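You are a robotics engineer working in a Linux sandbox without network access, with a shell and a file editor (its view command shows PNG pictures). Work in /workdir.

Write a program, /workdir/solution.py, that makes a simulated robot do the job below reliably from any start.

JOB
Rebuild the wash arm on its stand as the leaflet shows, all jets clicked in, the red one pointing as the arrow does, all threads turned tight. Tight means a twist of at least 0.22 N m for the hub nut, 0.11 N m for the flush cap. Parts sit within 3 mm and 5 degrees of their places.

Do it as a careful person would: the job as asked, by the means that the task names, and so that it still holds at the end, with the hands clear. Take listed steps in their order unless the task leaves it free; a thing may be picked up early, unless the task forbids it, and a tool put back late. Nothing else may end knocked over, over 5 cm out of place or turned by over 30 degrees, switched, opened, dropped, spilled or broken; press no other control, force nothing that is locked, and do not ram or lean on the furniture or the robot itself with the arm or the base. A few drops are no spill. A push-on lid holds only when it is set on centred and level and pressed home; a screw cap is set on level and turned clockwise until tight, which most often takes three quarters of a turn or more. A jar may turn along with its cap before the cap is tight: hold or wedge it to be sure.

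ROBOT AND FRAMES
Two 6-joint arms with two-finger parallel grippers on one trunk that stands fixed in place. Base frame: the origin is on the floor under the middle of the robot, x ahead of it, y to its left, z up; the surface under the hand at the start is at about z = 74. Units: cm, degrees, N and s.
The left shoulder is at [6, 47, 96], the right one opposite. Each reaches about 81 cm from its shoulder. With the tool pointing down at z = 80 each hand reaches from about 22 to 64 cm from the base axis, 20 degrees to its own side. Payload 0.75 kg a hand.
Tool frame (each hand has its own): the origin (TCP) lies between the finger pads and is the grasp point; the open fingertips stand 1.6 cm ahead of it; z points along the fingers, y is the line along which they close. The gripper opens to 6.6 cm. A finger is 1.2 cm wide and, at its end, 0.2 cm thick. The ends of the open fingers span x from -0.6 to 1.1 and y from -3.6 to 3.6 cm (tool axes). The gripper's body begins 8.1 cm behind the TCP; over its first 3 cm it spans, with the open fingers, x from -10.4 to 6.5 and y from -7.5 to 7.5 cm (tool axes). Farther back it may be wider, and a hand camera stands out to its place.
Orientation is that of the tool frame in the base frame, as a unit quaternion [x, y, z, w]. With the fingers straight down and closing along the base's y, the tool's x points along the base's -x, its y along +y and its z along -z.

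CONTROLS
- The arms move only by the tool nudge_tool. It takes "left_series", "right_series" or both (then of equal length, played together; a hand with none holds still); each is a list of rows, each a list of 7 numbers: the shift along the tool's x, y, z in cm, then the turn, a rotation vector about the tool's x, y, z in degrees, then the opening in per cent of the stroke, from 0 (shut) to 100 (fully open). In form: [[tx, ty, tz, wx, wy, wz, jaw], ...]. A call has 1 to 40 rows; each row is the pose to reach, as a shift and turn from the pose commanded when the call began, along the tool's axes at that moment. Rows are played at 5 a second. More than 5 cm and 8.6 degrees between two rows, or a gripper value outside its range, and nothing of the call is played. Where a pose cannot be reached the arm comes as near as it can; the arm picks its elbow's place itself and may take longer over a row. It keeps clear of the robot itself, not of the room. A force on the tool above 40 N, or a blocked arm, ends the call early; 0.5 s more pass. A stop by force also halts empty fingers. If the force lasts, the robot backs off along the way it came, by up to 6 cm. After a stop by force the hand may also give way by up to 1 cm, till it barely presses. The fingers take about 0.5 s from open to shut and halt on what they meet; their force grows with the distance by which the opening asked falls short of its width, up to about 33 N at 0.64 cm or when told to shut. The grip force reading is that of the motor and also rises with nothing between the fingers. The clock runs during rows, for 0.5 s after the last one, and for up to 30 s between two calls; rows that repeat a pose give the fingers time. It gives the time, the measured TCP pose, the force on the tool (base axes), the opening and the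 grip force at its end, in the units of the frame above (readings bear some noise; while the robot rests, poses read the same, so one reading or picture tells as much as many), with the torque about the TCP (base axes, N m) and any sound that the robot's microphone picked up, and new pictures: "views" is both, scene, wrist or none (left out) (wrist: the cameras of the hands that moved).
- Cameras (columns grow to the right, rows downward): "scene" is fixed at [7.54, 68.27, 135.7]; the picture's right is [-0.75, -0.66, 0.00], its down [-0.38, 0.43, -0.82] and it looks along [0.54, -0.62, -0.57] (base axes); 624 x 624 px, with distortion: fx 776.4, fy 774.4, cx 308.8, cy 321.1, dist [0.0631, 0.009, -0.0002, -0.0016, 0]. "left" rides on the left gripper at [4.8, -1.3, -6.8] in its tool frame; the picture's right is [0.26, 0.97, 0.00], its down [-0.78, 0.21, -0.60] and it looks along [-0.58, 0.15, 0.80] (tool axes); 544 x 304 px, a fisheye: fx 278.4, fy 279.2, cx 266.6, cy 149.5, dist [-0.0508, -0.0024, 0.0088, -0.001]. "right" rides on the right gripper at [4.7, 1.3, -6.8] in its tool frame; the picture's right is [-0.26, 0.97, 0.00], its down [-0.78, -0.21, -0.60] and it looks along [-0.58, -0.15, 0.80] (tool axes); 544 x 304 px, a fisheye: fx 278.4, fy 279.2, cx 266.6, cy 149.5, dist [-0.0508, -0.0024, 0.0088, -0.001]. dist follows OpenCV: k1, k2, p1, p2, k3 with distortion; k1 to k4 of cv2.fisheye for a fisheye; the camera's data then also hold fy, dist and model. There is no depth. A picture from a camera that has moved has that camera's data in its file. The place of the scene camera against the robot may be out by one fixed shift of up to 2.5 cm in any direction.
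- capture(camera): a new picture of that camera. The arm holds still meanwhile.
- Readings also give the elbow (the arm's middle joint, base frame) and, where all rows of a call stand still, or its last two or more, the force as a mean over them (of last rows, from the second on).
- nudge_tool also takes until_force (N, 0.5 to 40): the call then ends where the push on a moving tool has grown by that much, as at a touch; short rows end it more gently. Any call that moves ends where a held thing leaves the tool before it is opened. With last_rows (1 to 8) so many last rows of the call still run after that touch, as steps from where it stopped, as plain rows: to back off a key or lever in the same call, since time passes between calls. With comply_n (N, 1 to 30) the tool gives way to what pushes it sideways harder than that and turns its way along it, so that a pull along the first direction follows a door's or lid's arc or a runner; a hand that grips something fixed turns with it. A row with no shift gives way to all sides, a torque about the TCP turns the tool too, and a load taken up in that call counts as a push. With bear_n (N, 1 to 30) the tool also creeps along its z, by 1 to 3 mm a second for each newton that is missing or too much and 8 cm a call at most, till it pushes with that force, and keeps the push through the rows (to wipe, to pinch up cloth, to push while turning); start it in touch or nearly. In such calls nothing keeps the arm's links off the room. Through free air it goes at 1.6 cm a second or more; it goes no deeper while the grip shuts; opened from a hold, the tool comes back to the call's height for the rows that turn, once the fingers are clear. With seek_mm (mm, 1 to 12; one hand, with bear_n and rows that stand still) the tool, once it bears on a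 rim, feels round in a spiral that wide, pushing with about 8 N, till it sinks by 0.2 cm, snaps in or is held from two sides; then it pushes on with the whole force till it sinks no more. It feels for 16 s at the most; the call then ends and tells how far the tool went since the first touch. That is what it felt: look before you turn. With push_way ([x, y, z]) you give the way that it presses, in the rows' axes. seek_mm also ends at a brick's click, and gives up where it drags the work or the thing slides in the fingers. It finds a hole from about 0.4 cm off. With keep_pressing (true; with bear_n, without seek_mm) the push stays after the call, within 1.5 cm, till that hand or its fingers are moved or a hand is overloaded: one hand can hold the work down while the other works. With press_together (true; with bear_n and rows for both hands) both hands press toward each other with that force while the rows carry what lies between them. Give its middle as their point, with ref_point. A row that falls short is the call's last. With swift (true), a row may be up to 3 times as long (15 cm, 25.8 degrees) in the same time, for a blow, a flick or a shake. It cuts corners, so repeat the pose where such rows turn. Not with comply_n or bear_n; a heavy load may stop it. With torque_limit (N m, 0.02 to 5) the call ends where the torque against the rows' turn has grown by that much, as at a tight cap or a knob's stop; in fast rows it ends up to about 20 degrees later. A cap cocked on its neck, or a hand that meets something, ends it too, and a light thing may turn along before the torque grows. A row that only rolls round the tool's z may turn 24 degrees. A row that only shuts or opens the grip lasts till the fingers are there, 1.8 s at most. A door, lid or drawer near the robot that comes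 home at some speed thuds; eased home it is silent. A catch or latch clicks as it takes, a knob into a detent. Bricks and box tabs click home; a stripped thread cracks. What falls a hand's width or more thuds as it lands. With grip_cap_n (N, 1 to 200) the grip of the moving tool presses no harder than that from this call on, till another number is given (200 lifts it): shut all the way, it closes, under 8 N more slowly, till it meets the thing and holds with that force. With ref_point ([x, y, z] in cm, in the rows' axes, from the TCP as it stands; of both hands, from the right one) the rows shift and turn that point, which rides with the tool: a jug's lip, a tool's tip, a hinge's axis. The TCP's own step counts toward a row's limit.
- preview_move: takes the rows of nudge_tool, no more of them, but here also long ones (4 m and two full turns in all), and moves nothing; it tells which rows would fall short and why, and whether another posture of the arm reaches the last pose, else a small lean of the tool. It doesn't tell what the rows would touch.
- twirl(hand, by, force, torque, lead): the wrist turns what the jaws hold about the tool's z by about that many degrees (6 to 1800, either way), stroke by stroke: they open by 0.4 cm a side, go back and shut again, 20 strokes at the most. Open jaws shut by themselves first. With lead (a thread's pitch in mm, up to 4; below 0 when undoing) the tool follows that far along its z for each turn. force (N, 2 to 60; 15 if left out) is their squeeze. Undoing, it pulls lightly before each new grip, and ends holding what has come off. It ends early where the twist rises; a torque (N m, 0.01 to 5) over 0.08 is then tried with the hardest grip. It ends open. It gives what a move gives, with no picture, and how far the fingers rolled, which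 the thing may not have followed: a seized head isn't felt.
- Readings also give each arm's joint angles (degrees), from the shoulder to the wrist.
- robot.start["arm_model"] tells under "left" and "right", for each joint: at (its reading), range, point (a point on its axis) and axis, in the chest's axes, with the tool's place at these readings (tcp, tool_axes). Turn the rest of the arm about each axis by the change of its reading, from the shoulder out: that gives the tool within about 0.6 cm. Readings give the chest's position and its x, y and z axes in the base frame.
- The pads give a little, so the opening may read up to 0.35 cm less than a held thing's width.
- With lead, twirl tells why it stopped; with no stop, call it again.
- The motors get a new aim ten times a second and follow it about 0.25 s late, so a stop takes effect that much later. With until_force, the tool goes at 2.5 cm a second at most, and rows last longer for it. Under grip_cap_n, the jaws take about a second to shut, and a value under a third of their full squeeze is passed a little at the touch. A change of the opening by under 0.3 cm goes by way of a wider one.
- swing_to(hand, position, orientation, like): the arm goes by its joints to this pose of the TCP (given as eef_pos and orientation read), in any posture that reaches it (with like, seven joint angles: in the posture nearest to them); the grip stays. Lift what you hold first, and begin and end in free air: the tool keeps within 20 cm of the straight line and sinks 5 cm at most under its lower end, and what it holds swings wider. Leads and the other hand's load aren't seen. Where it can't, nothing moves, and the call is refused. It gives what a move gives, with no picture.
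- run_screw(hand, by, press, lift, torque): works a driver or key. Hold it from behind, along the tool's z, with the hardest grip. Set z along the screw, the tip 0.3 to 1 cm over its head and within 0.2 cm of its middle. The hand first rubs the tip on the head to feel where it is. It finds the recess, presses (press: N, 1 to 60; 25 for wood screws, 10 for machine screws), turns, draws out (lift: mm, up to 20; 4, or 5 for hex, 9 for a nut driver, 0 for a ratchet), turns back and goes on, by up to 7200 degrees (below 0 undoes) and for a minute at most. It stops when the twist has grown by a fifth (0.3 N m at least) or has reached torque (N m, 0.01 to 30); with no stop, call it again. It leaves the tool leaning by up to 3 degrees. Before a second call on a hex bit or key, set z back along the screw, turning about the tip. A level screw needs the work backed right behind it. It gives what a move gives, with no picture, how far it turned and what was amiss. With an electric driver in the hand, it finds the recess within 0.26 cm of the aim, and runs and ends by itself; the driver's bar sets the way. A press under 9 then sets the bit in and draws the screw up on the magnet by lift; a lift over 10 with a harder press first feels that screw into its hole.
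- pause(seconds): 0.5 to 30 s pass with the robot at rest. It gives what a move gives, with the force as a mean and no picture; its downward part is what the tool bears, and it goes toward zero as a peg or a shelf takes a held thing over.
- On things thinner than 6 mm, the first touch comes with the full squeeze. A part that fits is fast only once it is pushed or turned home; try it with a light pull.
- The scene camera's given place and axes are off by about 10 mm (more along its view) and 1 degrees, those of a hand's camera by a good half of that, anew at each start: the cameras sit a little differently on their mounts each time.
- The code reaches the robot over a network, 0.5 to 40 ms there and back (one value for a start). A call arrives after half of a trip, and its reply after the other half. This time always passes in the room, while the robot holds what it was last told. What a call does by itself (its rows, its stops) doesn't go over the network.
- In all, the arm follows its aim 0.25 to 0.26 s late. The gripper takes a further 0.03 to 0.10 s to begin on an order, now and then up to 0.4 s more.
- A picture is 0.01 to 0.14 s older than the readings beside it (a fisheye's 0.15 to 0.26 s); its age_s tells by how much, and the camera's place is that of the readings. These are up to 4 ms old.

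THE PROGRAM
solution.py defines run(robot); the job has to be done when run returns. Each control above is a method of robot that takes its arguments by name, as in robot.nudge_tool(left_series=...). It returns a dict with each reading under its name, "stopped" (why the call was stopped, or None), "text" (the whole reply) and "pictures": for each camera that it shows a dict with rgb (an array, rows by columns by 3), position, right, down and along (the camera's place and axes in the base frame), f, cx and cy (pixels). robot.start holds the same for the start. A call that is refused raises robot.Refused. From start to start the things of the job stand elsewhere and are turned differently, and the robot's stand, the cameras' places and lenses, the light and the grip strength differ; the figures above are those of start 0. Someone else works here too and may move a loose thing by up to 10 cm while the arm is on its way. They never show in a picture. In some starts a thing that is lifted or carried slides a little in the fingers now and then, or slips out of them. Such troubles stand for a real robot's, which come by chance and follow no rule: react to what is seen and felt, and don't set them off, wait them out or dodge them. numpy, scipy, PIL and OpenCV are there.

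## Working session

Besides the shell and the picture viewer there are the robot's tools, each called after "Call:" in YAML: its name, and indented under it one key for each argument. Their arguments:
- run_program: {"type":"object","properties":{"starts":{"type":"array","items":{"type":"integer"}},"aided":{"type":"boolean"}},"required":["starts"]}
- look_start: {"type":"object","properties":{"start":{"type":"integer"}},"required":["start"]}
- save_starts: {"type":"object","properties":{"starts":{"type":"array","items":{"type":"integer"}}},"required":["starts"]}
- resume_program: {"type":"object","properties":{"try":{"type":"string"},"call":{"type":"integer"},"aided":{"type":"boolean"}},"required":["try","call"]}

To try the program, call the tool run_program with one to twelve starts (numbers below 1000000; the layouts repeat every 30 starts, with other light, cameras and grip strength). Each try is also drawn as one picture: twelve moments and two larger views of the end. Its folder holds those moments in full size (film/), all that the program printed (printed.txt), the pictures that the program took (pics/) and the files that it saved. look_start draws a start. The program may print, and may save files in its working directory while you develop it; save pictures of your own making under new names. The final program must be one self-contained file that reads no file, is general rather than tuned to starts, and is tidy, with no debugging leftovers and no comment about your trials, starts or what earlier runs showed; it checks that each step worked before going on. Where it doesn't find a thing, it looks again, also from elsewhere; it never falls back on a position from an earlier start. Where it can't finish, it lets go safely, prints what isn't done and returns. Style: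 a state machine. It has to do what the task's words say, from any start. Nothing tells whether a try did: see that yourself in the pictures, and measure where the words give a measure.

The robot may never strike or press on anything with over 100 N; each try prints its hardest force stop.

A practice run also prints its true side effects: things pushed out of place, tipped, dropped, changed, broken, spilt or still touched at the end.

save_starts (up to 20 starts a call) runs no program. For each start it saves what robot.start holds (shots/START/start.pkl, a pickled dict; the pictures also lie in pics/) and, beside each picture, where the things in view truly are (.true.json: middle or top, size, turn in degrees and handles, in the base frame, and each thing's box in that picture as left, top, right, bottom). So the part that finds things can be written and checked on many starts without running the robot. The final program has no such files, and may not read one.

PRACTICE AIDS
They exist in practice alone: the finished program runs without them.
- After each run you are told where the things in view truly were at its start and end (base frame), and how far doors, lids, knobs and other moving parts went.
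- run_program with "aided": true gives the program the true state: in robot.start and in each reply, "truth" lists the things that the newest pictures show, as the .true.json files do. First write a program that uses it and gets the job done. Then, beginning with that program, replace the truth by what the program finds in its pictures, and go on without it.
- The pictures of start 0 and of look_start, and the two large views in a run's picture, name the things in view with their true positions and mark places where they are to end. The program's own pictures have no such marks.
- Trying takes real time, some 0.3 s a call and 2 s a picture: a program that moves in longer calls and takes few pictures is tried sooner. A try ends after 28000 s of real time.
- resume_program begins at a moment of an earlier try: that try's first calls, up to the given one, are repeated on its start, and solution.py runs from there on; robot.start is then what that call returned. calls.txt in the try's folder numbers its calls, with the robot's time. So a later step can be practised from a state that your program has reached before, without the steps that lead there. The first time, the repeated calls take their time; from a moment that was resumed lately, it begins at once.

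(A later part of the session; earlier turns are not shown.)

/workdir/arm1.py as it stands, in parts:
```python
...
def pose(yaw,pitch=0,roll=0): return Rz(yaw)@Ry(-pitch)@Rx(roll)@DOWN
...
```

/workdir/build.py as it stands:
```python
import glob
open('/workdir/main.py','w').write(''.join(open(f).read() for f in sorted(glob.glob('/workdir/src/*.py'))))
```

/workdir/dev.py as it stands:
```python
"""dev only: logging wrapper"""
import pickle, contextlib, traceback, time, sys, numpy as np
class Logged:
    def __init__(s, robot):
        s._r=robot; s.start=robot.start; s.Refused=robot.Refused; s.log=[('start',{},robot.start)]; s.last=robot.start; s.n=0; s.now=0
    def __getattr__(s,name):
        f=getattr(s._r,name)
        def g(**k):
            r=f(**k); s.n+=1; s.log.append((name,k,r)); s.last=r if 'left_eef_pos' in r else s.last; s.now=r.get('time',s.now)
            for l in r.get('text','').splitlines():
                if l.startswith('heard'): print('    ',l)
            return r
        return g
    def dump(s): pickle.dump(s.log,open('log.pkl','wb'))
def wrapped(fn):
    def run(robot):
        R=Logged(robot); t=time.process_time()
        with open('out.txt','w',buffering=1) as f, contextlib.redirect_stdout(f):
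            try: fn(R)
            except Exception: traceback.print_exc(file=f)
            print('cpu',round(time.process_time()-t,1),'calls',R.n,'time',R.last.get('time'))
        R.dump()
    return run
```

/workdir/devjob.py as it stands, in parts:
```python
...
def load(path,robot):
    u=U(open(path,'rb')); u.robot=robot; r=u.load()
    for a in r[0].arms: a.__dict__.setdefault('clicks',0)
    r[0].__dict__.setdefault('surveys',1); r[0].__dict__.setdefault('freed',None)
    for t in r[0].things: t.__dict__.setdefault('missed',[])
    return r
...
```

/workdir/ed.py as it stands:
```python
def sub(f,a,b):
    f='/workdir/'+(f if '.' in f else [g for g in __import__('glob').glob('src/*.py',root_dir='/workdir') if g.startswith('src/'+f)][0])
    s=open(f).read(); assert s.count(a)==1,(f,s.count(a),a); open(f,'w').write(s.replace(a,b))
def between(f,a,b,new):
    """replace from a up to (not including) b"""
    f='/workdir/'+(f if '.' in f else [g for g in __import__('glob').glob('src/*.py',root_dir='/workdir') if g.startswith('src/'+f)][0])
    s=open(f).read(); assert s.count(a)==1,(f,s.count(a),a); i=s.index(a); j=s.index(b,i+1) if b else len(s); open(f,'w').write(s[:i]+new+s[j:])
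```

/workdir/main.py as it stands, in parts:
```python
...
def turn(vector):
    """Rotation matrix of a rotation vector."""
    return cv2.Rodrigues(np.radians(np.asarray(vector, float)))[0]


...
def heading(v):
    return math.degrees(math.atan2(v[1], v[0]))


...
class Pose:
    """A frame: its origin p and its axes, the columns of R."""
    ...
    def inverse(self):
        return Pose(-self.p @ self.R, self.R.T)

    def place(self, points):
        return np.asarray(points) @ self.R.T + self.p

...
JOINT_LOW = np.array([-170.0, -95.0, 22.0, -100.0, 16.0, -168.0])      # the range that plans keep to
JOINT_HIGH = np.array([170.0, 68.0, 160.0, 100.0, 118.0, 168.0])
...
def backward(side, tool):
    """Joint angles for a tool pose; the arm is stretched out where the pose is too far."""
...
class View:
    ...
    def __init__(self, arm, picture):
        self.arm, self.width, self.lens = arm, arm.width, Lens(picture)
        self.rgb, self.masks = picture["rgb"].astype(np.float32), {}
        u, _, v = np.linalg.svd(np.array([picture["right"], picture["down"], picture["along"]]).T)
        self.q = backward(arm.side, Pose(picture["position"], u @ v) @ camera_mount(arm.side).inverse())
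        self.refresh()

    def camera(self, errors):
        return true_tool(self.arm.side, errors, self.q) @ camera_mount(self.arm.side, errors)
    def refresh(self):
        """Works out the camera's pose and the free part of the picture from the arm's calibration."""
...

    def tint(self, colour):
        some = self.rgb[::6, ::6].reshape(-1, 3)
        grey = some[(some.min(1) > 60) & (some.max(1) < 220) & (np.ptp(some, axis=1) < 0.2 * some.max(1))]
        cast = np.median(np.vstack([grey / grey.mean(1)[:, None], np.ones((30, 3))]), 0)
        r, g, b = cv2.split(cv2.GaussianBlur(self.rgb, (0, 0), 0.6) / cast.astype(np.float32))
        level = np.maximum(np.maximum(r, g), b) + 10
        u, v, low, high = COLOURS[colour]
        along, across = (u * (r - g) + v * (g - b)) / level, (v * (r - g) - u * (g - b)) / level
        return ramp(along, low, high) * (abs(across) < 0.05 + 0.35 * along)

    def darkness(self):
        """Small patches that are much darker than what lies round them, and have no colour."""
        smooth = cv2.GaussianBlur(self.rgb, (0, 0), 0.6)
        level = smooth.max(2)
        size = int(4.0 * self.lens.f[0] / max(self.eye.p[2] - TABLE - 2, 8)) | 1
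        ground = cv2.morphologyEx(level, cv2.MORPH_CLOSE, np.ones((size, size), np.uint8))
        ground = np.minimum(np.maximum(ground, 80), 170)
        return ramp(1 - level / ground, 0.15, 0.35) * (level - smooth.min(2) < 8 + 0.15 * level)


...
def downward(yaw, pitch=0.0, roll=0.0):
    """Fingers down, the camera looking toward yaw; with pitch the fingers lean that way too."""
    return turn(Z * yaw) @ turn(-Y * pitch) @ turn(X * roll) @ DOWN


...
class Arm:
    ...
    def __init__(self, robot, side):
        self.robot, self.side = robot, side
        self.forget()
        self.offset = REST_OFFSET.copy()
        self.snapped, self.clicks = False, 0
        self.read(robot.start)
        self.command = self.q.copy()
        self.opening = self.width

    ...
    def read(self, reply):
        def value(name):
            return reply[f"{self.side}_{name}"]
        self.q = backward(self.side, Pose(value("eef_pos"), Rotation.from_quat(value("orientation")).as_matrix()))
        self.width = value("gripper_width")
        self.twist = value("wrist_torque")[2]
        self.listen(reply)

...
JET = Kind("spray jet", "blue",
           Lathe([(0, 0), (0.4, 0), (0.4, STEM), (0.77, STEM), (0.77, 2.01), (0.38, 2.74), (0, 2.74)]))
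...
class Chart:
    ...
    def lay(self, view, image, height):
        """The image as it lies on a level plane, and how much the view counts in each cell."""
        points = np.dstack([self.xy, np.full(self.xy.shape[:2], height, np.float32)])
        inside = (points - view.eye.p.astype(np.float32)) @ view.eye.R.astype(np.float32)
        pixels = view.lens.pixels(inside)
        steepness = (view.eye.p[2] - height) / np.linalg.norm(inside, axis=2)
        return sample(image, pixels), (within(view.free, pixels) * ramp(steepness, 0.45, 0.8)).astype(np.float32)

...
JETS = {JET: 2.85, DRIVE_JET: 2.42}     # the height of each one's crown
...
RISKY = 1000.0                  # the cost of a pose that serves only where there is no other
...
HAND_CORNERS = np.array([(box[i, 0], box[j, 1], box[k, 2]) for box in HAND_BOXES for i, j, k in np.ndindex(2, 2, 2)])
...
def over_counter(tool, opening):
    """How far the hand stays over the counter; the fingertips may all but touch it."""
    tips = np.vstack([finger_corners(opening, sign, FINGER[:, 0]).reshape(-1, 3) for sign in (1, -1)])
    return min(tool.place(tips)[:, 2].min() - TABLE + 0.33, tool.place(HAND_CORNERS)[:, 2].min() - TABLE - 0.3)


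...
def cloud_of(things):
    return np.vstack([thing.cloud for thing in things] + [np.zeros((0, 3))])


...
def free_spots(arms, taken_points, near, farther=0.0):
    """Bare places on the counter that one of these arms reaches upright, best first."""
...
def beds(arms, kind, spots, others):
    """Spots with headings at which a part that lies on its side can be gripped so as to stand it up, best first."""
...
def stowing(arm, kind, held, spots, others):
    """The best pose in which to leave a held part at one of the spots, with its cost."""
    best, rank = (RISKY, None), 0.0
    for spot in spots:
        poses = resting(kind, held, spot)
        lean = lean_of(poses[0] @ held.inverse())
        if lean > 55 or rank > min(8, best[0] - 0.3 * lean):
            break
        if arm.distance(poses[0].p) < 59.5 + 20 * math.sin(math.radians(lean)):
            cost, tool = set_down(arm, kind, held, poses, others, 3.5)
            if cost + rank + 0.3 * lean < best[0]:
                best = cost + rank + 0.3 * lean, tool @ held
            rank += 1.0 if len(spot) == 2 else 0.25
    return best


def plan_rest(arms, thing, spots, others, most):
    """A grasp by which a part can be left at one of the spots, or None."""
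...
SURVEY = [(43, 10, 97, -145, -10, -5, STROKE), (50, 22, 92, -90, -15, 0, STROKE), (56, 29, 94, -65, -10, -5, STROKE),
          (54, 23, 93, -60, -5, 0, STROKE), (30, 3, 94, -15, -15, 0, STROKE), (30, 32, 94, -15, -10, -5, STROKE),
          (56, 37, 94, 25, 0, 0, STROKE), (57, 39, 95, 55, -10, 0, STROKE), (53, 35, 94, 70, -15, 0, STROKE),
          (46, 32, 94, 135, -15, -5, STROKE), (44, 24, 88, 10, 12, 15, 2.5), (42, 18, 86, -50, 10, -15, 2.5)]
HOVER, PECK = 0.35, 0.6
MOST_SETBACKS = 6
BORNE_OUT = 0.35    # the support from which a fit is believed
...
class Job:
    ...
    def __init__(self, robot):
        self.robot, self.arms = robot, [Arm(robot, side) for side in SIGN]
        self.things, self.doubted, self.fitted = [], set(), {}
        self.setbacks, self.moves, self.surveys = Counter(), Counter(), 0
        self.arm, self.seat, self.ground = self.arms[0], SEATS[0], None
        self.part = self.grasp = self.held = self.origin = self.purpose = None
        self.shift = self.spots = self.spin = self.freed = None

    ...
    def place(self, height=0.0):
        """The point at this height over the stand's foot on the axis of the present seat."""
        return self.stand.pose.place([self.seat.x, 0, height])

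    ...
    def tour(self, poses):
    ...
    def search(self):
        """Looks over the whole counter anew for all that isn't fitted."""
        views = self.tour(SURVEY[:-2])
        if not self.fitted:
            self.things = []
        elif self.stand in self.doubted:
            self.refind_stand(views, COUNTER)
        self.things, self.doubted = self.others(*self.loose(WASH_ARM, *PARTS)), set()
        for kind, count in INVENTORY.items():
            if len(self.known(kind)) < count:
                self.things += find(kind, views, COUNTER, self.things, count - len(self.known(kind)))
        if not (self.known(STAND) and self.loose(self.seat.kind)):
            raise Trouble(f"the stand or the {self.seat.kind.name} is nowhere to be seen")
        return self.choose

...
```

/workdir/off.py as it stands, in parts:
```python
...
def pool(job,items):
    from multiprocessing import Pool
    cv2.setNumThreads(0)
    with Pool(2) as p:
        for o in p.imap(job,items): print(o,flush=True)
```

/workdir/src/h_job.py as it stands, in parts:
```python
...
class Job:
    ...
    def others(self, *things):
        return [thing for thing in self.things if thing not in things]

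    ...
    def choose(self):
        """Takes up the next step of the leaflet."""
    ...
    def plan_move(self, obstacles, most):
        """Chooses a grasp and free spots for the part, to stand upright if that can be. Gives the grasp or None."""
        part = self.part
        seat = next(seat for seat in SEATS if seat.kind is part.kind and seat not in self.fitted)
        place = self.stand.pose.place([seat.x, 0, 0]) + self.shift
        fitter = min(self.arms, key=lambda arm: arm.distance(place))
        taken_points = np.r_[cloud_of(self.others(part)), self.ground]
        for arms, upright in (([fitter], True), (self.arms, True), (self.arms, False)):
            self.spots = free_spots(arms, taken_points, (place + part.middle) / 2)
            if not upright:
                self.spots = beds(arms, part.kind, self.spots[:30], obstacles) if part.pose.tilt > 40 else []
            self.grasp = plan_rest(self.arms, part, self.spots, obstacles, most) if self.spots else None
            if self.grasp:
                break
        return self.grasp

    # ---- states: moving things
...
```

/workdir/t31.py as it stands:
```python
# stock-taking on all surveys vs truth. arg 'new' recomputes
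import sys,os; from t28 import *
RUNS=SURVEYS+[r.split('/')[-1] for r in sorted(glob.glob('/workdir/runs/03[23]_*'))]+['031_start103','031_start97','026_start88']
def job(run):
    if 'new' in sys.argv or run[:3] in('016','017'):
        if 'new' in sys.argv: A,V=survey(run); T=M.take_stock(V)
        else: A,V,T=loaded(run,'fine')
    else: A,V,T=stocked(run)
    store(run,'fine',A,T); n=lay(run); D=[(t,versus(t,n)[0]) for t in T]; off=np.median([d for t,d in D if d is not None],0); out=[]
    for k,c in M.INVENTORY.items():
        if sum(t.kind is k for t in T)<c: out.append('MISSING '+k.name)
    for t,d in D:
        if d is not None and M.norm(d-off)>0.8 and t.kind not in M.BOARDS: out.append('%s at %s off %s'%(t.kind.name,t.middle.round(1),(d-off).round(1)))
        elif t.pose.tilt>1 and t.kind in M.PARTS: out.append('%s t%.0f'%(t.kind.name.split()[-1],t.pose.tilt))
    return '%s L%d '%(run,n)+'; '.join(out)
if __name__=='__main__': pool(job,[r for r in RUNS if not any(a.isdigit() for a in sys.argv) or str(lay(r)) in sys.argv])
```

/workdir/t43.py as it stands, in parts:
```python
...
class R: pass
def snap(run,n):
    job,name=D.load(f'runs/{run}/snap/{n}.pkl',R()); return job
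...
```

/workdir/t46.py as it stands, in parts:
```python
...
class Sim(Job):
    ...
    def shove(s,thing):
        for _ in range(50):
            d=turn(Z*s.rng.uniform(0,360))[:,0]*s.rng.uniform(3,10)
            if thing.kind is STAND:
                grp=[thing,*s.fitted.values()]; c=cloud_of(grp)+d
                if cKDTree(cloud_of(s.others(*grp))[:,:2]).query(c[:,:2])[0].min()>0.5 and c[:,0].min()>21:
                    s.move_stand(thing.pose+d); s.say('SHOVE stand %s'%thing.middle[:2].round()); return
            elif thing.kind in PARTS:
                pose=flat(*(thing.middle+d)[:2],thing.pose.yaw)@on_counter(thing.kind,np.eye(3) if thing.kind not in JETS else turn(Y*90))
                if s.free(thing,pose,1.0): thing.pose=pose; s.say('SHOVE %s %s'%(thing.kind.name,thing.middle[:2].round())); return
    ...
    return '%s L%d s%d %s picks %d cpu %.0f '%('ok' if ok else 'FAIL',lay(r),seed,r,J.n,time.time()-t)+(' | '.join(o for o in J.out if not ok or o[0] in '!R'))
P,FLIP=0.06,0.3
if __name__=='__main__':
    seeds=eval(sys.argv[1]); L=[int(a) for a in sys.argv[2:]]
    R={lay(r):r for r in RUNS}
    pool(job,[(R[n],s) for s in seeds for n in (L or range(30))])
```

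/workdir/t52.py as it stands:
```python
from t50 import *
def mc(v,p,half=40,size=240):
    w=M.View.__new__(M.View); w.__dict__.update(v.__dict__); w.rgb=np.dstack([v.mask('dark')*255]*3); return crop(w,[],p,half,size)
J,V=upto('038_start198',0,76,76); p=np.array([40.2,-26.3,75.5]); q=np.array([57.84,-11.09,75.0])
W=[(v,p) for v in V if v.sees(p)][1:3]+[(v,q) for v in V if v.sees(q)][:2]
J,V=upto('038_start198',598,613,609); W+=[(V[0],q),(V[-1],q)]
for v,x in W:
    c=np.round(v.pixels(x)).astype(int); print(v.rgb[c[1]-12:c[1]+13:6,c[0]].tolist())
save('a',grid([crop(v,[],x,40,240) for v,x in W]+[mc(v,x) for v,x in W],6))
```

View /workdir/v/a.png

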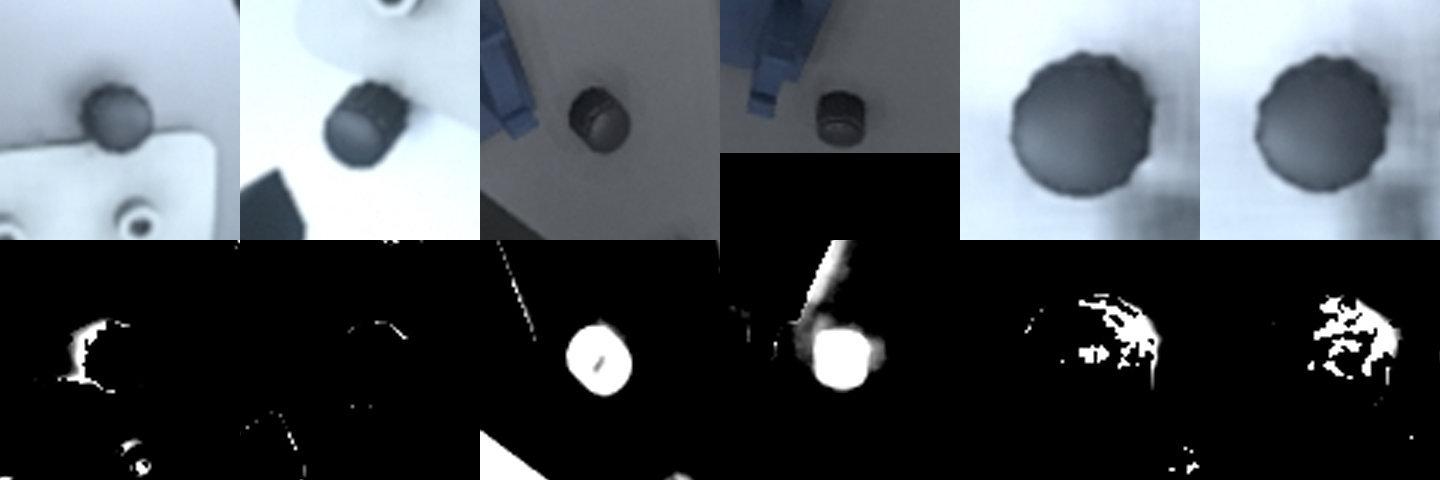

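```bash
cd /workdir; python3 - <<'E'
from ed import *
sub('b','''        self.refresh()

    def camera(self, errors):''','''        some = self.rgb[::6, ::6].reshape(-1, 3)
        greys = some[(some.min(1) > 60) & (some.max(1) < 230) & (np.ptp(some, axis=1) < 0.23 * some.max(1))]
        self.greys = greys / greys.mean(1)[:, None]
        arm.greys = np.r_[arm.greys, self.greys[::20]]
        self.refresh()

    def camera(self, errors):''')
between('b','    def tint(self, colour):','        level = np.maximum(np.maximum(r, g), b) + 10','''    def balanced(self):
        """The smoothed picture without its colour cast; where it shows little grey, the camera's other pictures tell."""
        cast = np.median(np.vstack([self.greys, np.tile(np.median(self.arm.greys, 0), (400, 1))]), 0)
        return cv2.GaussianBlur(self.rgb, (0, 0), 0.6) / cast.astype(np.float32)

    def tint(self, colour):
        r, g, b = cv2.split(self.balanced())
''')
sub('b','''        smooth = cv2.GaussianBlur(self.rgb, (0, 0), 0.6)
        level = smooth.max(2)''','''        smooth = self.balanced()
        level = smooth.max(2)''')
sub('b','8 + 0.15 * level','8 + 0.17 * level')
sub('c','''        self.snapped, self.clicks = False, 0
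''','''        self.snapped, self.clicks, self.greys = False, 0, np.ones((1, 3))
''')
sub('g','''            rank += 1.0 if len(spot) == 2 else 0.25
''','''            rank += 1.0 if len(spot) == 2 else 0.25 * (cost < RISKY)
''')
between('h','        for arms, upright in (([fitter], True)','        return self.grasp\n','''
        def choices():
            yield free_spots([fitter], taken_points, near)
            spots = free_spots(self.arms, taken_points, near)
            yield spots
            if part.pose.tilt > 40:
                yield beds(self.arms, part.kind, spots[:30], obstacles)
            if part.pose.tilt > 120:
                yield [(*spot, yaw) for spot in spots[:30] for yaw in range(0, 360, 45)]
        for self.spots in choices():
            self.grasp = plan_rest(self.arms, part, self.spots, obstacles, most) if self.spots else None
            if self.grasp:
                break
''')
sub('h','''        taken_points = np.r_[cloud_of(self.others(part)), self.ground]
''','''        taken_points, near = np.r_[cloud_of(self.others(part)), self.ground], (place + part.middle) / 2
''')
E
python3 build.py; sed -i "s/    for a in r\[0\].arms: a.__dict__.setdefault('clicks',0)/    for a in r[0].arms: a.__dict__.setdefault('clicks',0); a.__dict__.setdefault('greys',np.ones((1,3)))/" devjob.py; grep -n "def plan_move" -A24 src/h_job.py; python3 t52.py >/dev/null; cat > t51.py <<'E'
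from t43 import *
J=snap('038_start190',697); J.doubted=set(); t=time.time(); st=J.choose()
for k in range(3):
    st=st()
    if st==J.pick: break
g=J.grasp; print(g.arm.side,g.lean,g.cost,len(J.spots),time.time()-t); c,p=stowing(g.arm,JET,g.held,J.spots,J.others(J.part)); print(c,p.p,heading(p.R[:,2]),backward('right',p@g.held.inverse()),over_counter(p@g.held.inverse(),2.5))
E
python3 t51.py
```

```text
406:    def plan_move(self, obstacles, most):
407-        """Chooses a grasp and free spots for the part, to stand upright if that can be. Gives the grasp or None."""
408-        part = self.part
409-        seat = next(seat for seat in SEATS if seat.kind is part.kind and seat not in self.fitted)
410-        place = self.stand.pose.place([seat.x, 0, 0]) + self.shift
411-        fitter = min(self.arms, key=lambda arm: arm.distance(place))
412-        taken_points, near = np.r_[cloud_of(self.others(part)), self.ground], (place + part.middle) / 2
413-
414-        def choices():
415-            yield free_spots([fitter], taken_points, near)
416-            spots = free_spots(self.arms, taken_points, near)
417-            yield spots
418-            if part.pose.tilt > 40:
419-                yield beds(self.arms, part.kind, spots[:30], obstacles)
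420-            if part.pose.tilt > 120:
421-                yield [(*spot, yaw) for spot in spots[:30] for yaw in range(0, 360, 45)]
422-        for self.spots in choices():
423-            self.grasp = plan_rest(self.arms, part, self.spots, obstacles, most) if self.spots else None
424-            if self.grasp:
425-                break
426-        return self.grasp
427-
428-    # ---- states: moving things
429-
430-    def drag(self):
right 130.0 14.661522381636793 240 11.07774305343628
16.358557293764665 [ 31.   -28.37  74.77] 90.00000000000001 [ 13.84  27.   139.86  87.75  38.65  20.71] 0.5792836135990758
```

View /workdir/v/a.png

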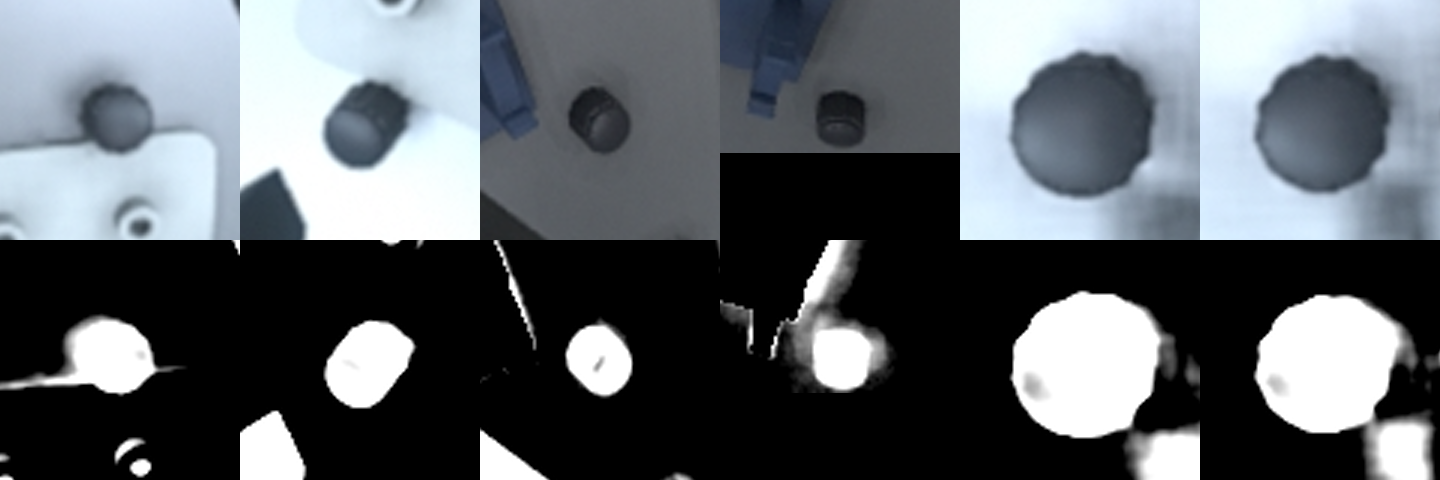

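```bash
cd /workdir; sed -n 575,675p runs/038_start202/out.txt | cut -c1-150; echo; sed -n 615,700p runs/038_start200/out.txt | cut -c1-150
```

```text
    #920 held 0.50/0.58 [0.93 0.07 1.79] d [-0.01 -0.    0.01] [-0.2  0.1  0.2]
[920 t=1636.4] put_down drive jet 10.5 r 08:49:13
    #923 held 0.45/0.52 [0.9  0.06 1.81] d [-0.03 -0.01  0.03] [-0.2 -2.5 -0.4]
    land n2 miss [0.04 0.18 0.07]
    sink miss [ 0.13 -0.05 -0.22]
    grip 3.74 -> 3.77 [31.83 11.8  75.97] 
[929 t=1654.5] choose drive jet 10.5 r 08:49:25
[929 t=1654.5] plan_fitting drive jet 10.5 r 08:49:25
    plan left drive jet [32.5  12.   75.34] tilt 0 lean 0 cost 4.3 open 3.2 q [ -53.   34.   99.   -0.   46. -163.] insert  cpu 0.9
[929 t=1654.5] pick drive jet 10.5 r 08:49:26
    #933 part 0.75/0.81 d [0.17 0.31 0.  ] tilt 0.0
    land n3 miss [0.17 0.06 0.03]
    #939 part 0.71/0.82 d [-0.    0.01  0.  ] tilt 0.1
    sink miss [ 0.23 -0.12  0.16]
    grip 0.00 -> 1.46 [32.42 12.67 76.47] 
    #943 held 0.43/0.64 [ 0.38 -0.    2.47] d [-0.04 -0.   -0.  ] [ 0.1  2.3 -3.2]
    #946 held 0.40/0.66 [0.4  0.   2.48] d [0.02 0.   0.01] [-0.1  0.8  0. ]
[946 t=1683.7] insert drive jet 10.5 l 08:49:44
    #949 held 0.35/0.63 [0.41 0.01 2.5 ] d [0.01 0.01 0.02] [0.  0.3 0.7]
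    #949 stand 0.73 d [0.07 0.07 0.01] z 74.01 dyaw -0.1 tilt 0.4
    land n2 miss [ 0.03 -0.03  0.06]
    #954 held 0.35/0.63 [0.41 0.01 2.5 ] d [-0.  0.  0.] [ 0.1 -0.1  0.3]
    #954 stand 0.62 d [-0.01  0.02 -0.01] z 74.00 dyaw 0.0 tilt 0.5
    sink miss [-0.02 -0.01 -0.04]
[955 t=1700.9] click drive jet 10.5 l 08:50:00
    press 5 [45.64  8.24 81.65] False 0
     heard: snap
    press 8 [45.62  8.23 81.59] True 1
     heard: pop
    press 4 [45.62  8.22 81.59] False 0
    grip 2.74 -> 2.64 [45.79  8.4  81.63] 
[959 t=1705.7] check drive jet 10.5 l 08:50:07
    #962 stand 0.74 d [-0.02 -0.01  0.02] z 74.01 dyaw 0.1 tilt 0.3
    #962 on seat drive jet 10.5 0.76 [-0.01  0.07  0.21] tilt 0.3 yaw -9.4
    inspect 2
    #968 stand 0.70 d [ 0.02 -0.05 -0.04] z 73.98 dyaw -0.1 tilt 0.2
    #968 on seat drive jet 10.5 0.78 [ 0.   -0.    0.03] tilt 0.9 yaw -9.3
drive jet, check: the drive jet doesn't sit
[968 t=1719.4] recover drive jet 10.5 l 08:50:22
    grip 6.60 -> 6.54 [39.18  6.81 89.28] 
[971 t=1725.1] choose drive jet 10.5 l 08:50:24
[971 t=1725.1] look_again drive jet 10.5 l 08:50:24
    inspect 2
    #977 on seat drive jet 10.5 0.78 [0.02 0.02 0.02] tilt 0.6 yaw -9.2
    stand [37.86  1.1  78.53] tilt 0 yaw 43 0.63
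    drive jet [45.53  8.3  80.64] tilt 0 yaw 34 0.81
[977 t=1736.7] choose drive jet 10.5 l 08:50:32
[977 t=1736.7] plan_fitting drive jet 10.5 l 08:50:32
    plan left drive jet [45.53  8.3  80.64] tilt 0 lean 0 cost 8.6 open 2.4 q [-45.  51.  55.   0.  74.  12.] insert  cpu 1.4
[977 t=1736.7] pick drive jet 10.5 l 08:50:34
    #980 part 0.69/0.82 d [-0.01 -0.    0.  ] tilt 0.5
    land n3 miss [ 0.12  0.24 -0.02]
    #986 part 0.63/0.85 d [-0.    0.03  0.  ] tilt 0.4
    land n2 miss [-0.06 -0.07 -0.05]
    #990 part 0.69/0.86 d [-0.02 -0.01  0.  ] tilt 0.4
    sink miss [-0.09 -0.08 -0.12]
    grip 0.00 -> 1.47 [45.75  8.07 82.11] 
     heard: snap
    #994 held 0.54/0.60 [ 0.41 -0.01  2.82] d [ 0.08 -0.01  0.  ] [ 0.2  0.7 -1.5]
     heard: pop
    #997 held 0.65/0.65 [ 0.49 -0.    2.76] d [ 0.08  0.01 -0.05] [0.  2.6 0.4]
[997 t=1763.2] insert drive jet 10.5 l 08:50:53
    #1000 held 0.65/0.66 [ 0.52 -0.    2.74] d [ 0.04  0.   -0.02] [0.  1.3 0.1]
    #1000 stand 0.73 d [-0.07  0.14  0.03] z 74.01 dyaw 0.2 tilt 0.1
    land n4 miss [-0.01  0.08 -0.  ]
    #1007 held 0.59/0.59 [ 0.52 -0.01  2.76] d [-0.   -0.01  0.02] [ 0.4 -0.1  0.2]
    #1007 stand 0.61 d [0.03 0.02 0.  ] z 74.01 dyaw 0.1 tilt 0.4
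    land n2 miss [0.01 0.02 0.03]
    #1011 held 0.58/0.58 [ 0.52 -0.02  2.76] d [ 0.   -0.01  0.  ] [0.3 0.1 0.1]
    #1011 stand 0.62 d [-0.03 -0.02 -0.01] z 74.00 dyaw 0.1 tilt 0.5
    sink miss [ 0.04 -0.1   0.  ]
[1012 t=1784.3] click drive jet 10.5 l 08:51:12
     heard: snap
    press 5 [45.53  8.28 82.05] True 1
    press 4 [45.53  8.28 82.04] True 1
    grip 2.44 -> 2.46 [45.46  8.42 81.63] snap
[1015 t=1788.1] check drive jet 10.5 l 08:51:17
    #1018 stand 0.73 d [0. 0. 0.] z 74.00 dyaw -0.0 tilt 0.3
    #1018 on seat drive jet 10.5 0.78 [-0.02  0.08  0.05] tilt 0.3 yaw -0.8
[1018 t=1791.5] choose drive jet 10.5 l 08:51:21
[1018 t=1791.5] review drive jet 10.5 l 08:51:21
    inspect 3
    #1028 stand 0.70 d [-0.05 -0.13 -0.09] z 73.91 dyaw 0.2 tilt 0.1
    #1028 on seat flush cap -14.32 0.83 [0.   0.01 0.13] tilt 0.2 yaw 1.2
    #1028 stand 0.68 d [-0.    0.    0.04] z 73.96 dyaw -0.0 tilt 0.2
    #1028 on seat spray jet -10.5 0.73 [ 0.   -0.01 -0.06] tilt 0.0 yaw 0.5
    #1028 stand 0.67 d [-0. -0. -0.] z 73.95 dyaw 0.0 tilt 0.2
    #1028 on seat spray jet -7.5 0.75 [ 0.02 -0.02 -0.05] tilt 0.4 yaw 0.9
    #1028 stand 0.68 d [-0. -0. -0.] z 73.94 dyaw 0.0 tilt 0.1
    #1028 on seat spray jet -4.5 0.74 [ 0.04 -0.01 -0.07] tilt 0.3 yaw -0.0
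    inspect 3
    #1038 stand 0.73 d [0.09 0.02 0.04] z 73.96 dyaw -0.2 tilt 0.3
    #1038 on seat flush cap 14.32 0.79 [0.01 0.   0.06] tilt 0.4 yaw -1.2
    #1038 stand 0.73 d [-0.    0.    0.02] z 73.99 dyaw 0.0 tilt 0.3
    #1038 on seat spray jet 4.5 0.78 [-0.    0.   -0.04] tilt 0.4 yaw 1.8
    #1038 stand 0.73 d [-0.    0.    0.01] z 74.00 dyaw 0.0 tilt 0.2
    #1038 on seat spray jet 7.5 0.78 [-0.01 -0.01 -0.07] tilt 0.4 yaw 1.7
    #1038 stand 0.74 d [ 0.   -0.   -0.02] z 73.99 dyaw -0.0 tilt 0.2
    #1038 on seat drive jet 10.5 0.81 [ 0.    0.02 -0.08] tilt 0.9 yaw -1.0
[1038 t=1838.7] finish drive jet 10.5 l 08:52:04
cpu 183.1 calls 1039 time 1849.8

    land n4 miss [ 0.13 -0.09 -0.11]
    #938 held 0.35/0.54 [0.2  0.04 2.46] d [-0. -0.  0.] [-0.2 -0.  -0.3]
    #938 stand 0.59 d [-0.01  0.    0.  ] z 74.02 dyaw -0.0 tilt 0.6
    sink miss [ 0.13 -0.27 -0.69]
    land n2 miss [-0.03 -0.01  0.06]
    #944 held 0.33/0.56 [0.15 0.01 2.51] d [ 0.   -0.03 -0.04] [ 0.7 -0.2 -0.1]
    #944 stand 0.57 d [-0.01 -0.05  0.02] z 74.04 dyaw 0.1 tilt 0.8
    land n4 miss [-0.13  0.1   0.12]
    #950 held 0.33/0.54 [ 0.15 -0.    2.5 ] d [-0.01 -0.01 -0.  ] [ 0.3 -0.2  0. ]
    #950 stand 0.53 d [0.02 0.04 0.01] z 74.06 dyaw -0.2 tilt 0.4
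    land n4 miss [ 0.13 -0.08  0.05]
    #956 held 0.32/0.56 [ 0.15 -0.    2.51] d [-0.  0.  0.] [ 0.  -0.1  0.1]
    #956 stand 0.56 d [ 0.    0.01 -0.06] z 73.99 dyaw -0.0 tilt 0.4
    land n4 miss [0.11 0.05 0.26]
    #962 held 0.33/0.56 [0.15 0.   2.5 ] d [ 0.01  0.   -0.01] [-0.   0.1  0. ]
    #962 stand 0.55 d [-0.01 -0.01  0.03] z 74.03 dyaw 0.0 tilt 0.5
    sink miss [ 0.11  0.01 -0.1 ]
[963 t=1605.9] click spray jet 4.5 r 08:49:08
    press 5 [32.72 11.05 81.54] False 0
    press 8 [32.72 11.06 81.53] False 0
    press 11 [32.71 11.06 81.53] False 0
    press 14 [32.71 11.07 81.52] False 0
    press 4 [32.72 11.07 81.54] False 0
    grip 3.74 -> 3.72 [33.28 10.6  81.55] 
[969 t=1612.8] check spray jet 4.5 r 08:49:21
    #972 stand 0.61 d [-0.01  0.07  0.04] z 74.07 dyaw -0.1 tilt 0.7
    #972 on seat spray jet 4.5 0.64 [-0.05  0.03  0.12] tilt 1.0 yaw -0.1
[972 t=1616.1] choose spray jet 4.5 r 08:49:25
[972 t=1616.1] press_home spray jet 4.5 r 08:49:25
    #977 stand 0.56 d [-0.13 -0.1  -0.06] z 73.94 dyaw -0.0 tilt 0.3
    land n2 miss [ 0.01 -0.05  0.05]
     heard: snap
    sink miss [-0.02 -0.02 -0.13]
    press 5 [33.57 11.33 83.48] True 4
[983 t=1643.3] choose spray jet 4.5 l 08:49:40
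[983 t=1643.3] plan_fitting spray jet 7.5 l 08:49:40
    plan right spray jet [ 47.09 -45.31  75.37] tilt 0 lean 15 cost 4.0 open 3.2 q [   8.   27.  116.  -23.   28. -115.] insert  cpu 1.3
[983 t=1643.3] pick spray jet 7.5 l 08:49:41
    #987 part 0.70/0.55 d [-0.01 -0.01  0.  ] tilt 0.1
    land n2 miss [-0.03 -0.11  0.02]
    #992 part 0.62/0.51 d [-0.03  0.01  0.  ] tilt 0.6
    sink miss [0.09 0.06 0.03]
    grip 0.00 -> 1.45 [ 46.37 -44.94  76.45] 
    #996 held 0.36/0.54 [0.01 0.   2.53] d [-0.12  0.   -0.03] [-0.9  0.4 -0.8]
    #999 held 0.36/0.57 [0.01 0.02 2.51] d [ 0.    0.02 -0.02] [-0.7 -0.2 -0.1]
[999 t=1668.0] insert spray jet 7.5 r 08:49:58
    #1002 held 0.30/0.56 [-0.02  0.01  2.52] d [-0.03 -0.01  0.01] [ 0.6 -1.   0.4]
    #1002 stand 0.66 d [0.05 0.04 0.11] z 74.03 dyaw -0.5 tilt 0.2
    land n4 miss [0.08 0.19 0.39]
    #1009 held 0.28/0.59 [-0.    0.    2.53] d [ 0.02 -0.01  0.01] [0.3 0.7 0.1]
    #1009 stand 0.68 d [ 0.01 -0.02  0.02] z 74.05 dyaw 0.0 tilt 0.2
    land n4 miss [0.05 0.14 0.4 ]
    #1015 held 0.30/0.56 [0.   0.   2.52] d [ 0.01 -0.   -0.01] [0.  0.1 0. ]
    #1015 stand 0.67 d [-0.02  0.01  0.  ] z 74.05 dyaw -0.1 tilt 0.2
    land n1 miss [-0.05  0.   -0.01]
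    #1018 held 0.32/0.57 [0.01 0.   2.52] d [0.01 0.   0.  ] [-0.2  0.2 -0. ]
    #1018 stand 0.72 d [-0.01 -0.02  0.02] z 74.07 dyaw 0.1 tilt 0.1
    sink miss [ 0.1 -0.   0.1]
[1019 t=1698.0] click spray jet 7.5 r 08:50:28
    press 5 [29.82 10.88 81.59] False 0
     heard: snap
    press 8 [29.79 10.89 81.51] True 1
     heard: pop
    press 4 [29.81 10.88 81.51] False 0
    grip 3.04 -> 3.05 [29.44 11.04 81.5 ] 
[1023 t=1702.7] check spray jet 7.5 r 08:50:36
    #1026 stand 0.72 d [ 0.03 -0.05  0.02] z 74.08 dyaw 0.5 tilt 0.1
    #1026 on seat spray jet 7.5 0.63 [-0.   -0.02  0.09] tilt 0.5 yaw -0.0
[1026 t=1705.9] choose spray jet 7.5 r 08:50:40
[1026 t=1705.9] press_home spray jet 7.5 r 08:50:40
    #1031 stand 0.68 d [ 0.04  0.   -0.06] z 73.94 dyaw 0.4 tilt 0.5
    land n2 miss [-0.07  0.03  0.17]
     heard: snap
    sink miss [-0.15  0.07 -0.14]
    press 5 [30.8  10.96 83.49] True 5
[1037 t=1732.9] choose spray jet 7.5 l 08:50:55
[1037 t=1732.9] plan_fitting drive jet 10.5 l 08:50:55
    plan right drive jet [ 50.6  -28.59  76.  ] tilt 0 lean 10 cost 4.4 open 3.2 q [18. 39. 88. 13. 51. 93.] insert  cpu 0.9
[1037 t=1732.9] pick drive jet 10.5 l 08:50:56
    #1041 part 0.64/0.83 d [-0.04 -0.    0.  ] tilt 0.2
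    land n2 miss [0.03 0.04 0.04]
    #1046 part 0.64/0.83 d [-0.   -0.03  0.  ] tilt 0.7
    sink miss [ 0.15 -0.06 -0.  ]
    grip 0.00 -> 1.47 [ 50.54 -29.12  77.28] 
    #1050 held 0.42/0.57 [ 0.16 -0.01  2.69] d [ 0.12 -0.01  0.02] [ 0.3  0.7 -1.2]
    #1053 held 0.42/0.59 [ 0.15 -0.02  2.7 ] d [-0.01 -0.01  0.01] [ 0.3 -0.4  0. ]
```

```bash
cd /workdir; python3 - <<'E'
from ed import *
sub('h','''HOVER, PECK = 0.35, 0.6
''','''SEARCH_SHIFTS = np.array([(0, 0, 0, 0), (-4, 4, 0, -25), (-3, -3, 2, 12)])     # of x, y, z and yaw, search by search
HOVER, PECK = 0.35, 0.6
''')
sub('h','''        """Looks over the whole counter anew for all that isn't fitted."""
        views = self.tour(SURVEY[:-2])
''','''        """Looks over the whole counter anew, from other places each time, for all that isn't fitted."""
        self.searches += 1
        views = self.tour(SURVEY[:-2] + np.r_[SEARCH_SHIFTS[self.searches % len(SEARCH_SHIFTS)], 0, 0, 0])
''')
sub('h','''self.setbacks, self.moves, self.surveys = Counter(), Counter(), 0''','''self.setbacks, self.moves, self.surveys, self.searches = Counter(), Counter(), 0, 0''')
E
python3 build.py; sed -i "s/r\[0\].__dict__.setdefault('freed',None)/r[0].__dict__.setdefault('freed',None); r[0].__dict__.setdefault('searches',0)/" devjob.py
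cat > t53.py <<'E'
from t43 import *
for sh in SEARCH_SHIFTS:
    print(sh)
    for x,y,z,yaw,pitch,roll,o in SURVEY[:-2]+np.r_[sh,0,0,0]:
        t=Pose((x,y,z),downward(yaw,pitch,roll)); q=backward('left',t); c=t.place(HAND_CORNERS)
        palm=t.place([-2,0,-8])
        print('  ',q.round(),'leeway %.0f'%np.minimum(q-JOINT_LOW,JOINT_HIGH-q).min(),'x %.0f..%.0f y..%.0f zmin %.0f'%(c[:,0].min(),c[:,0].max(),c[:,1].max(),c[:,2].min()))
E
python3 t53.py
cat > t54.py <<'E'
# take_stock on the surveys of whole runs vs truth
from t31 import *
RR=[r.split('/')[-1] for r in sorted(glob.glob('/workdir/runs/03[568]_*'))]
if __name__=='__main__':
    sys.argv.append('new'); pool(job,RR[::-1])
E
export OMP_NUM_THREADS=1 OPENBLAS_NUM_THREADS=1; nohup python3 t54.py > t54.out 2>&1 &
```

```text
[0 0 0 0]
   [-49.  39.  49.  10.  96.  96.] leeway 22 x 28..52 y..18 zmin 102
   [-34.  39.  59.  12.  91.  55.] leeway 27 x 42..58 y..28 zmin 97
   [-21.  51.  33.   3. 107.  44.] leeway 11 x 48..70 y..37 zmin 99
   [-28.  44.  47.   3.  93.  32.] leeway 24 x 45..67 y..32 zmin 99
   [-57.  40.  53. -10.  98. -43.] leeway 20 x 24..47 y..11 zmin 99
   [-27.  -4. 119.  -7.  74. -10.] leeway 41 x 23..46 y..42 zmin 99
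   [-11.  33.  65.   0.  82. -36.] leeway 35 x 47..69 y..48 zmin 100
   [ -6.  38.  54.  -9.  93. -61.] leeway 25 x 48..71 y..55 zmin 101
   [ -8.  29.  72. -15.  82. -76.] leeway 36 x 45..65 y..52 zmin 99
   [ -20.    7.  106.   -2.   51. -154.] leeway 14 x 29..54 y..47 zmin 98
[ -4   4   0 -25]
   [-50.  22.  78.  11.  80. 118.] leeway 38 x 24..46 y..22 zmin 102
   [-34.  23.  86.  15.  74.  76.] leeway 44 x 33..55 y..33 zmin 97
   [-20.  33.  66.   8.  90.  69.] leeway 28 x 45..61 y..39 zmin 99
   [-26.  29.  73.   4.  80.  58.] leeway 38 x 42..59 y..34 zmin 99
   [-61.  30.  71.  -5.  93. -21.] leeway 25 x 18..42 y..15 zmin 99
   [-27. -12. 128.  -3.  75.  14.] leeway 32 x 18..42 y..46 zmin 99
   [-7. 23. 81.  0. 76. -7.] leeway 42 x 44..62 y..48 zmin 100
   [ -3.  30.  68.  -5.  90. -32.] leeway 28 x 45..69 y..56 zmin 101
   [ -5.  24.  80. -12.  85. -48.] leeway 33 x 41..65 y..55 zmin 99
   [ -12.    0.  115.  -13.   53. -116.] leeway 37 x 28..50 y..52 zmin 98
[-3 -3  2 12]
   [-53.  44.  36.   9. 107.  82.] leeway 11 x 26..49 y..15 zmin 104
   [-38.  39.  55.  10.  97.  40.] leeway 21 x 39..58 y..25 zmin 99
   [-24.  45.  40.   0. 106.  28.] leeway 12 x 45..69 y..35 zmin 101
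   [-32.  41.  49.   1.  95.  17.] leeway 23 x 42..65 y..29 zmin 101
   [-61.  41.  49. -13.  99. -59.] leeway 19 x 21..43 y..8 zmin 101
   [-34.  -8. 120. -10.  75. -28.] leeway 40 x 20..41 y..38 zmin 101
   [-15.  27.  70.   0.  82. -52.] leeway 36 x 43..66 y..46 zmin 102
   [ -9.  30.  65. -10.  88. -75.] leeway 30 x 45..66 y..52 zmin 103
   [-12.  21.  81. -15.  77. -91.] leeway 41 x 42..60 y..48 zmin 101
   [ -28.    3.  107.    4.   54. -177.] leeway -9 x 25..50 y..42 zmin 100
```

```bash
cd /workdir; python3 - <<'E'
from ed import *
sub('h','(-3, -3, 2, 12)','(-1, -4, 1, -12)')
s=open('t46.py').read()
s=s.replace("np.eye(3) if thing.kind not in JETS else turn(Y*90))","np.eye(3) if thing.kind not in JETS else turn(Y*s.rng.choice([0,0,90,180]))@turn(Z*18))")
s=s.replace("R={lay(r):r for r in RUNS}\n    pool","R=LAY\n    pool")
s=s.replace("P,FLIP=0.06,0.3","P,FLIP=0.06,0.3\nLAY={lay(r):r for r in RUNS}; LAY[6]='038_start186'")
open('t46.py','w').write(s)
E
python3 build.py; sleep 540; cat t54.out
```

```text
038_start209 L29 
038_start207 L27 washer t30
038_start203 L23 jet t93
038_start202 L22 nut t22; jet t87
038_start200 L20 
038_start198 L18 cap t21
038_start196 L16 washer t30; jet t93
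038_start191 L11 
038_start190 L10 nut t1; jet t1
038_start187 L7 washer t12; jet t90
038_start186 L6 
038_start181 L1 nut t18; cap t94; jet t90; jet t59
036_start179 L29 
036_start177 L27 washer t30
036_start176 L26 spray jet at [ 61.6 -13.3  75.4] off [ 7.  18.9 -0.8]
036_start175 L25 nut t2; jet t91
036_start174 L24 jet t2; bush t24
036_start173 L23 jet t88
036_start172 L22 nut t22; jet t87
036_start171 L21 jet t1
036_start170 L20 
036_start169 L19 cap t23; jet t93
036_start168 L18 cap t21
036_start167 L17 jet t71; jet t2
035_start166 L16 washer t30; jet t92
035_start165 L15 cap t19
035_start164 L14 jet t25
035_start163 L13 jet t168; bush t29
035_start162 L12 washer t25; cap t93
035_start159 L9 jet t91
```

```bash
cd /workdir; sleep 60; tail -6 t54.out; export OMP_NUM_THREADS=1 OPENBLAS_NUM_THREADS=1; cp main.py old039.py; nohup nice -n 19 python3 t46.py [2,3] > t46b.out 2>&1 &
cd /workdir; cat solution.py
```

```text
035_start162 L12 washer t25; cap t93
035_start159 L9 jet t91
035_start158 L8 washer t17; jet t93; bush t19
035_start155 L5 cap t21; spray jet at [ 46.1 -49.7  76. ] off [-12.2  -5.   -0.1]
035_start154 L4 washer t22
035_start153 L3 bush t25
import sys; sys.path.insert(0,'/workdir')
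from devjob import run
```

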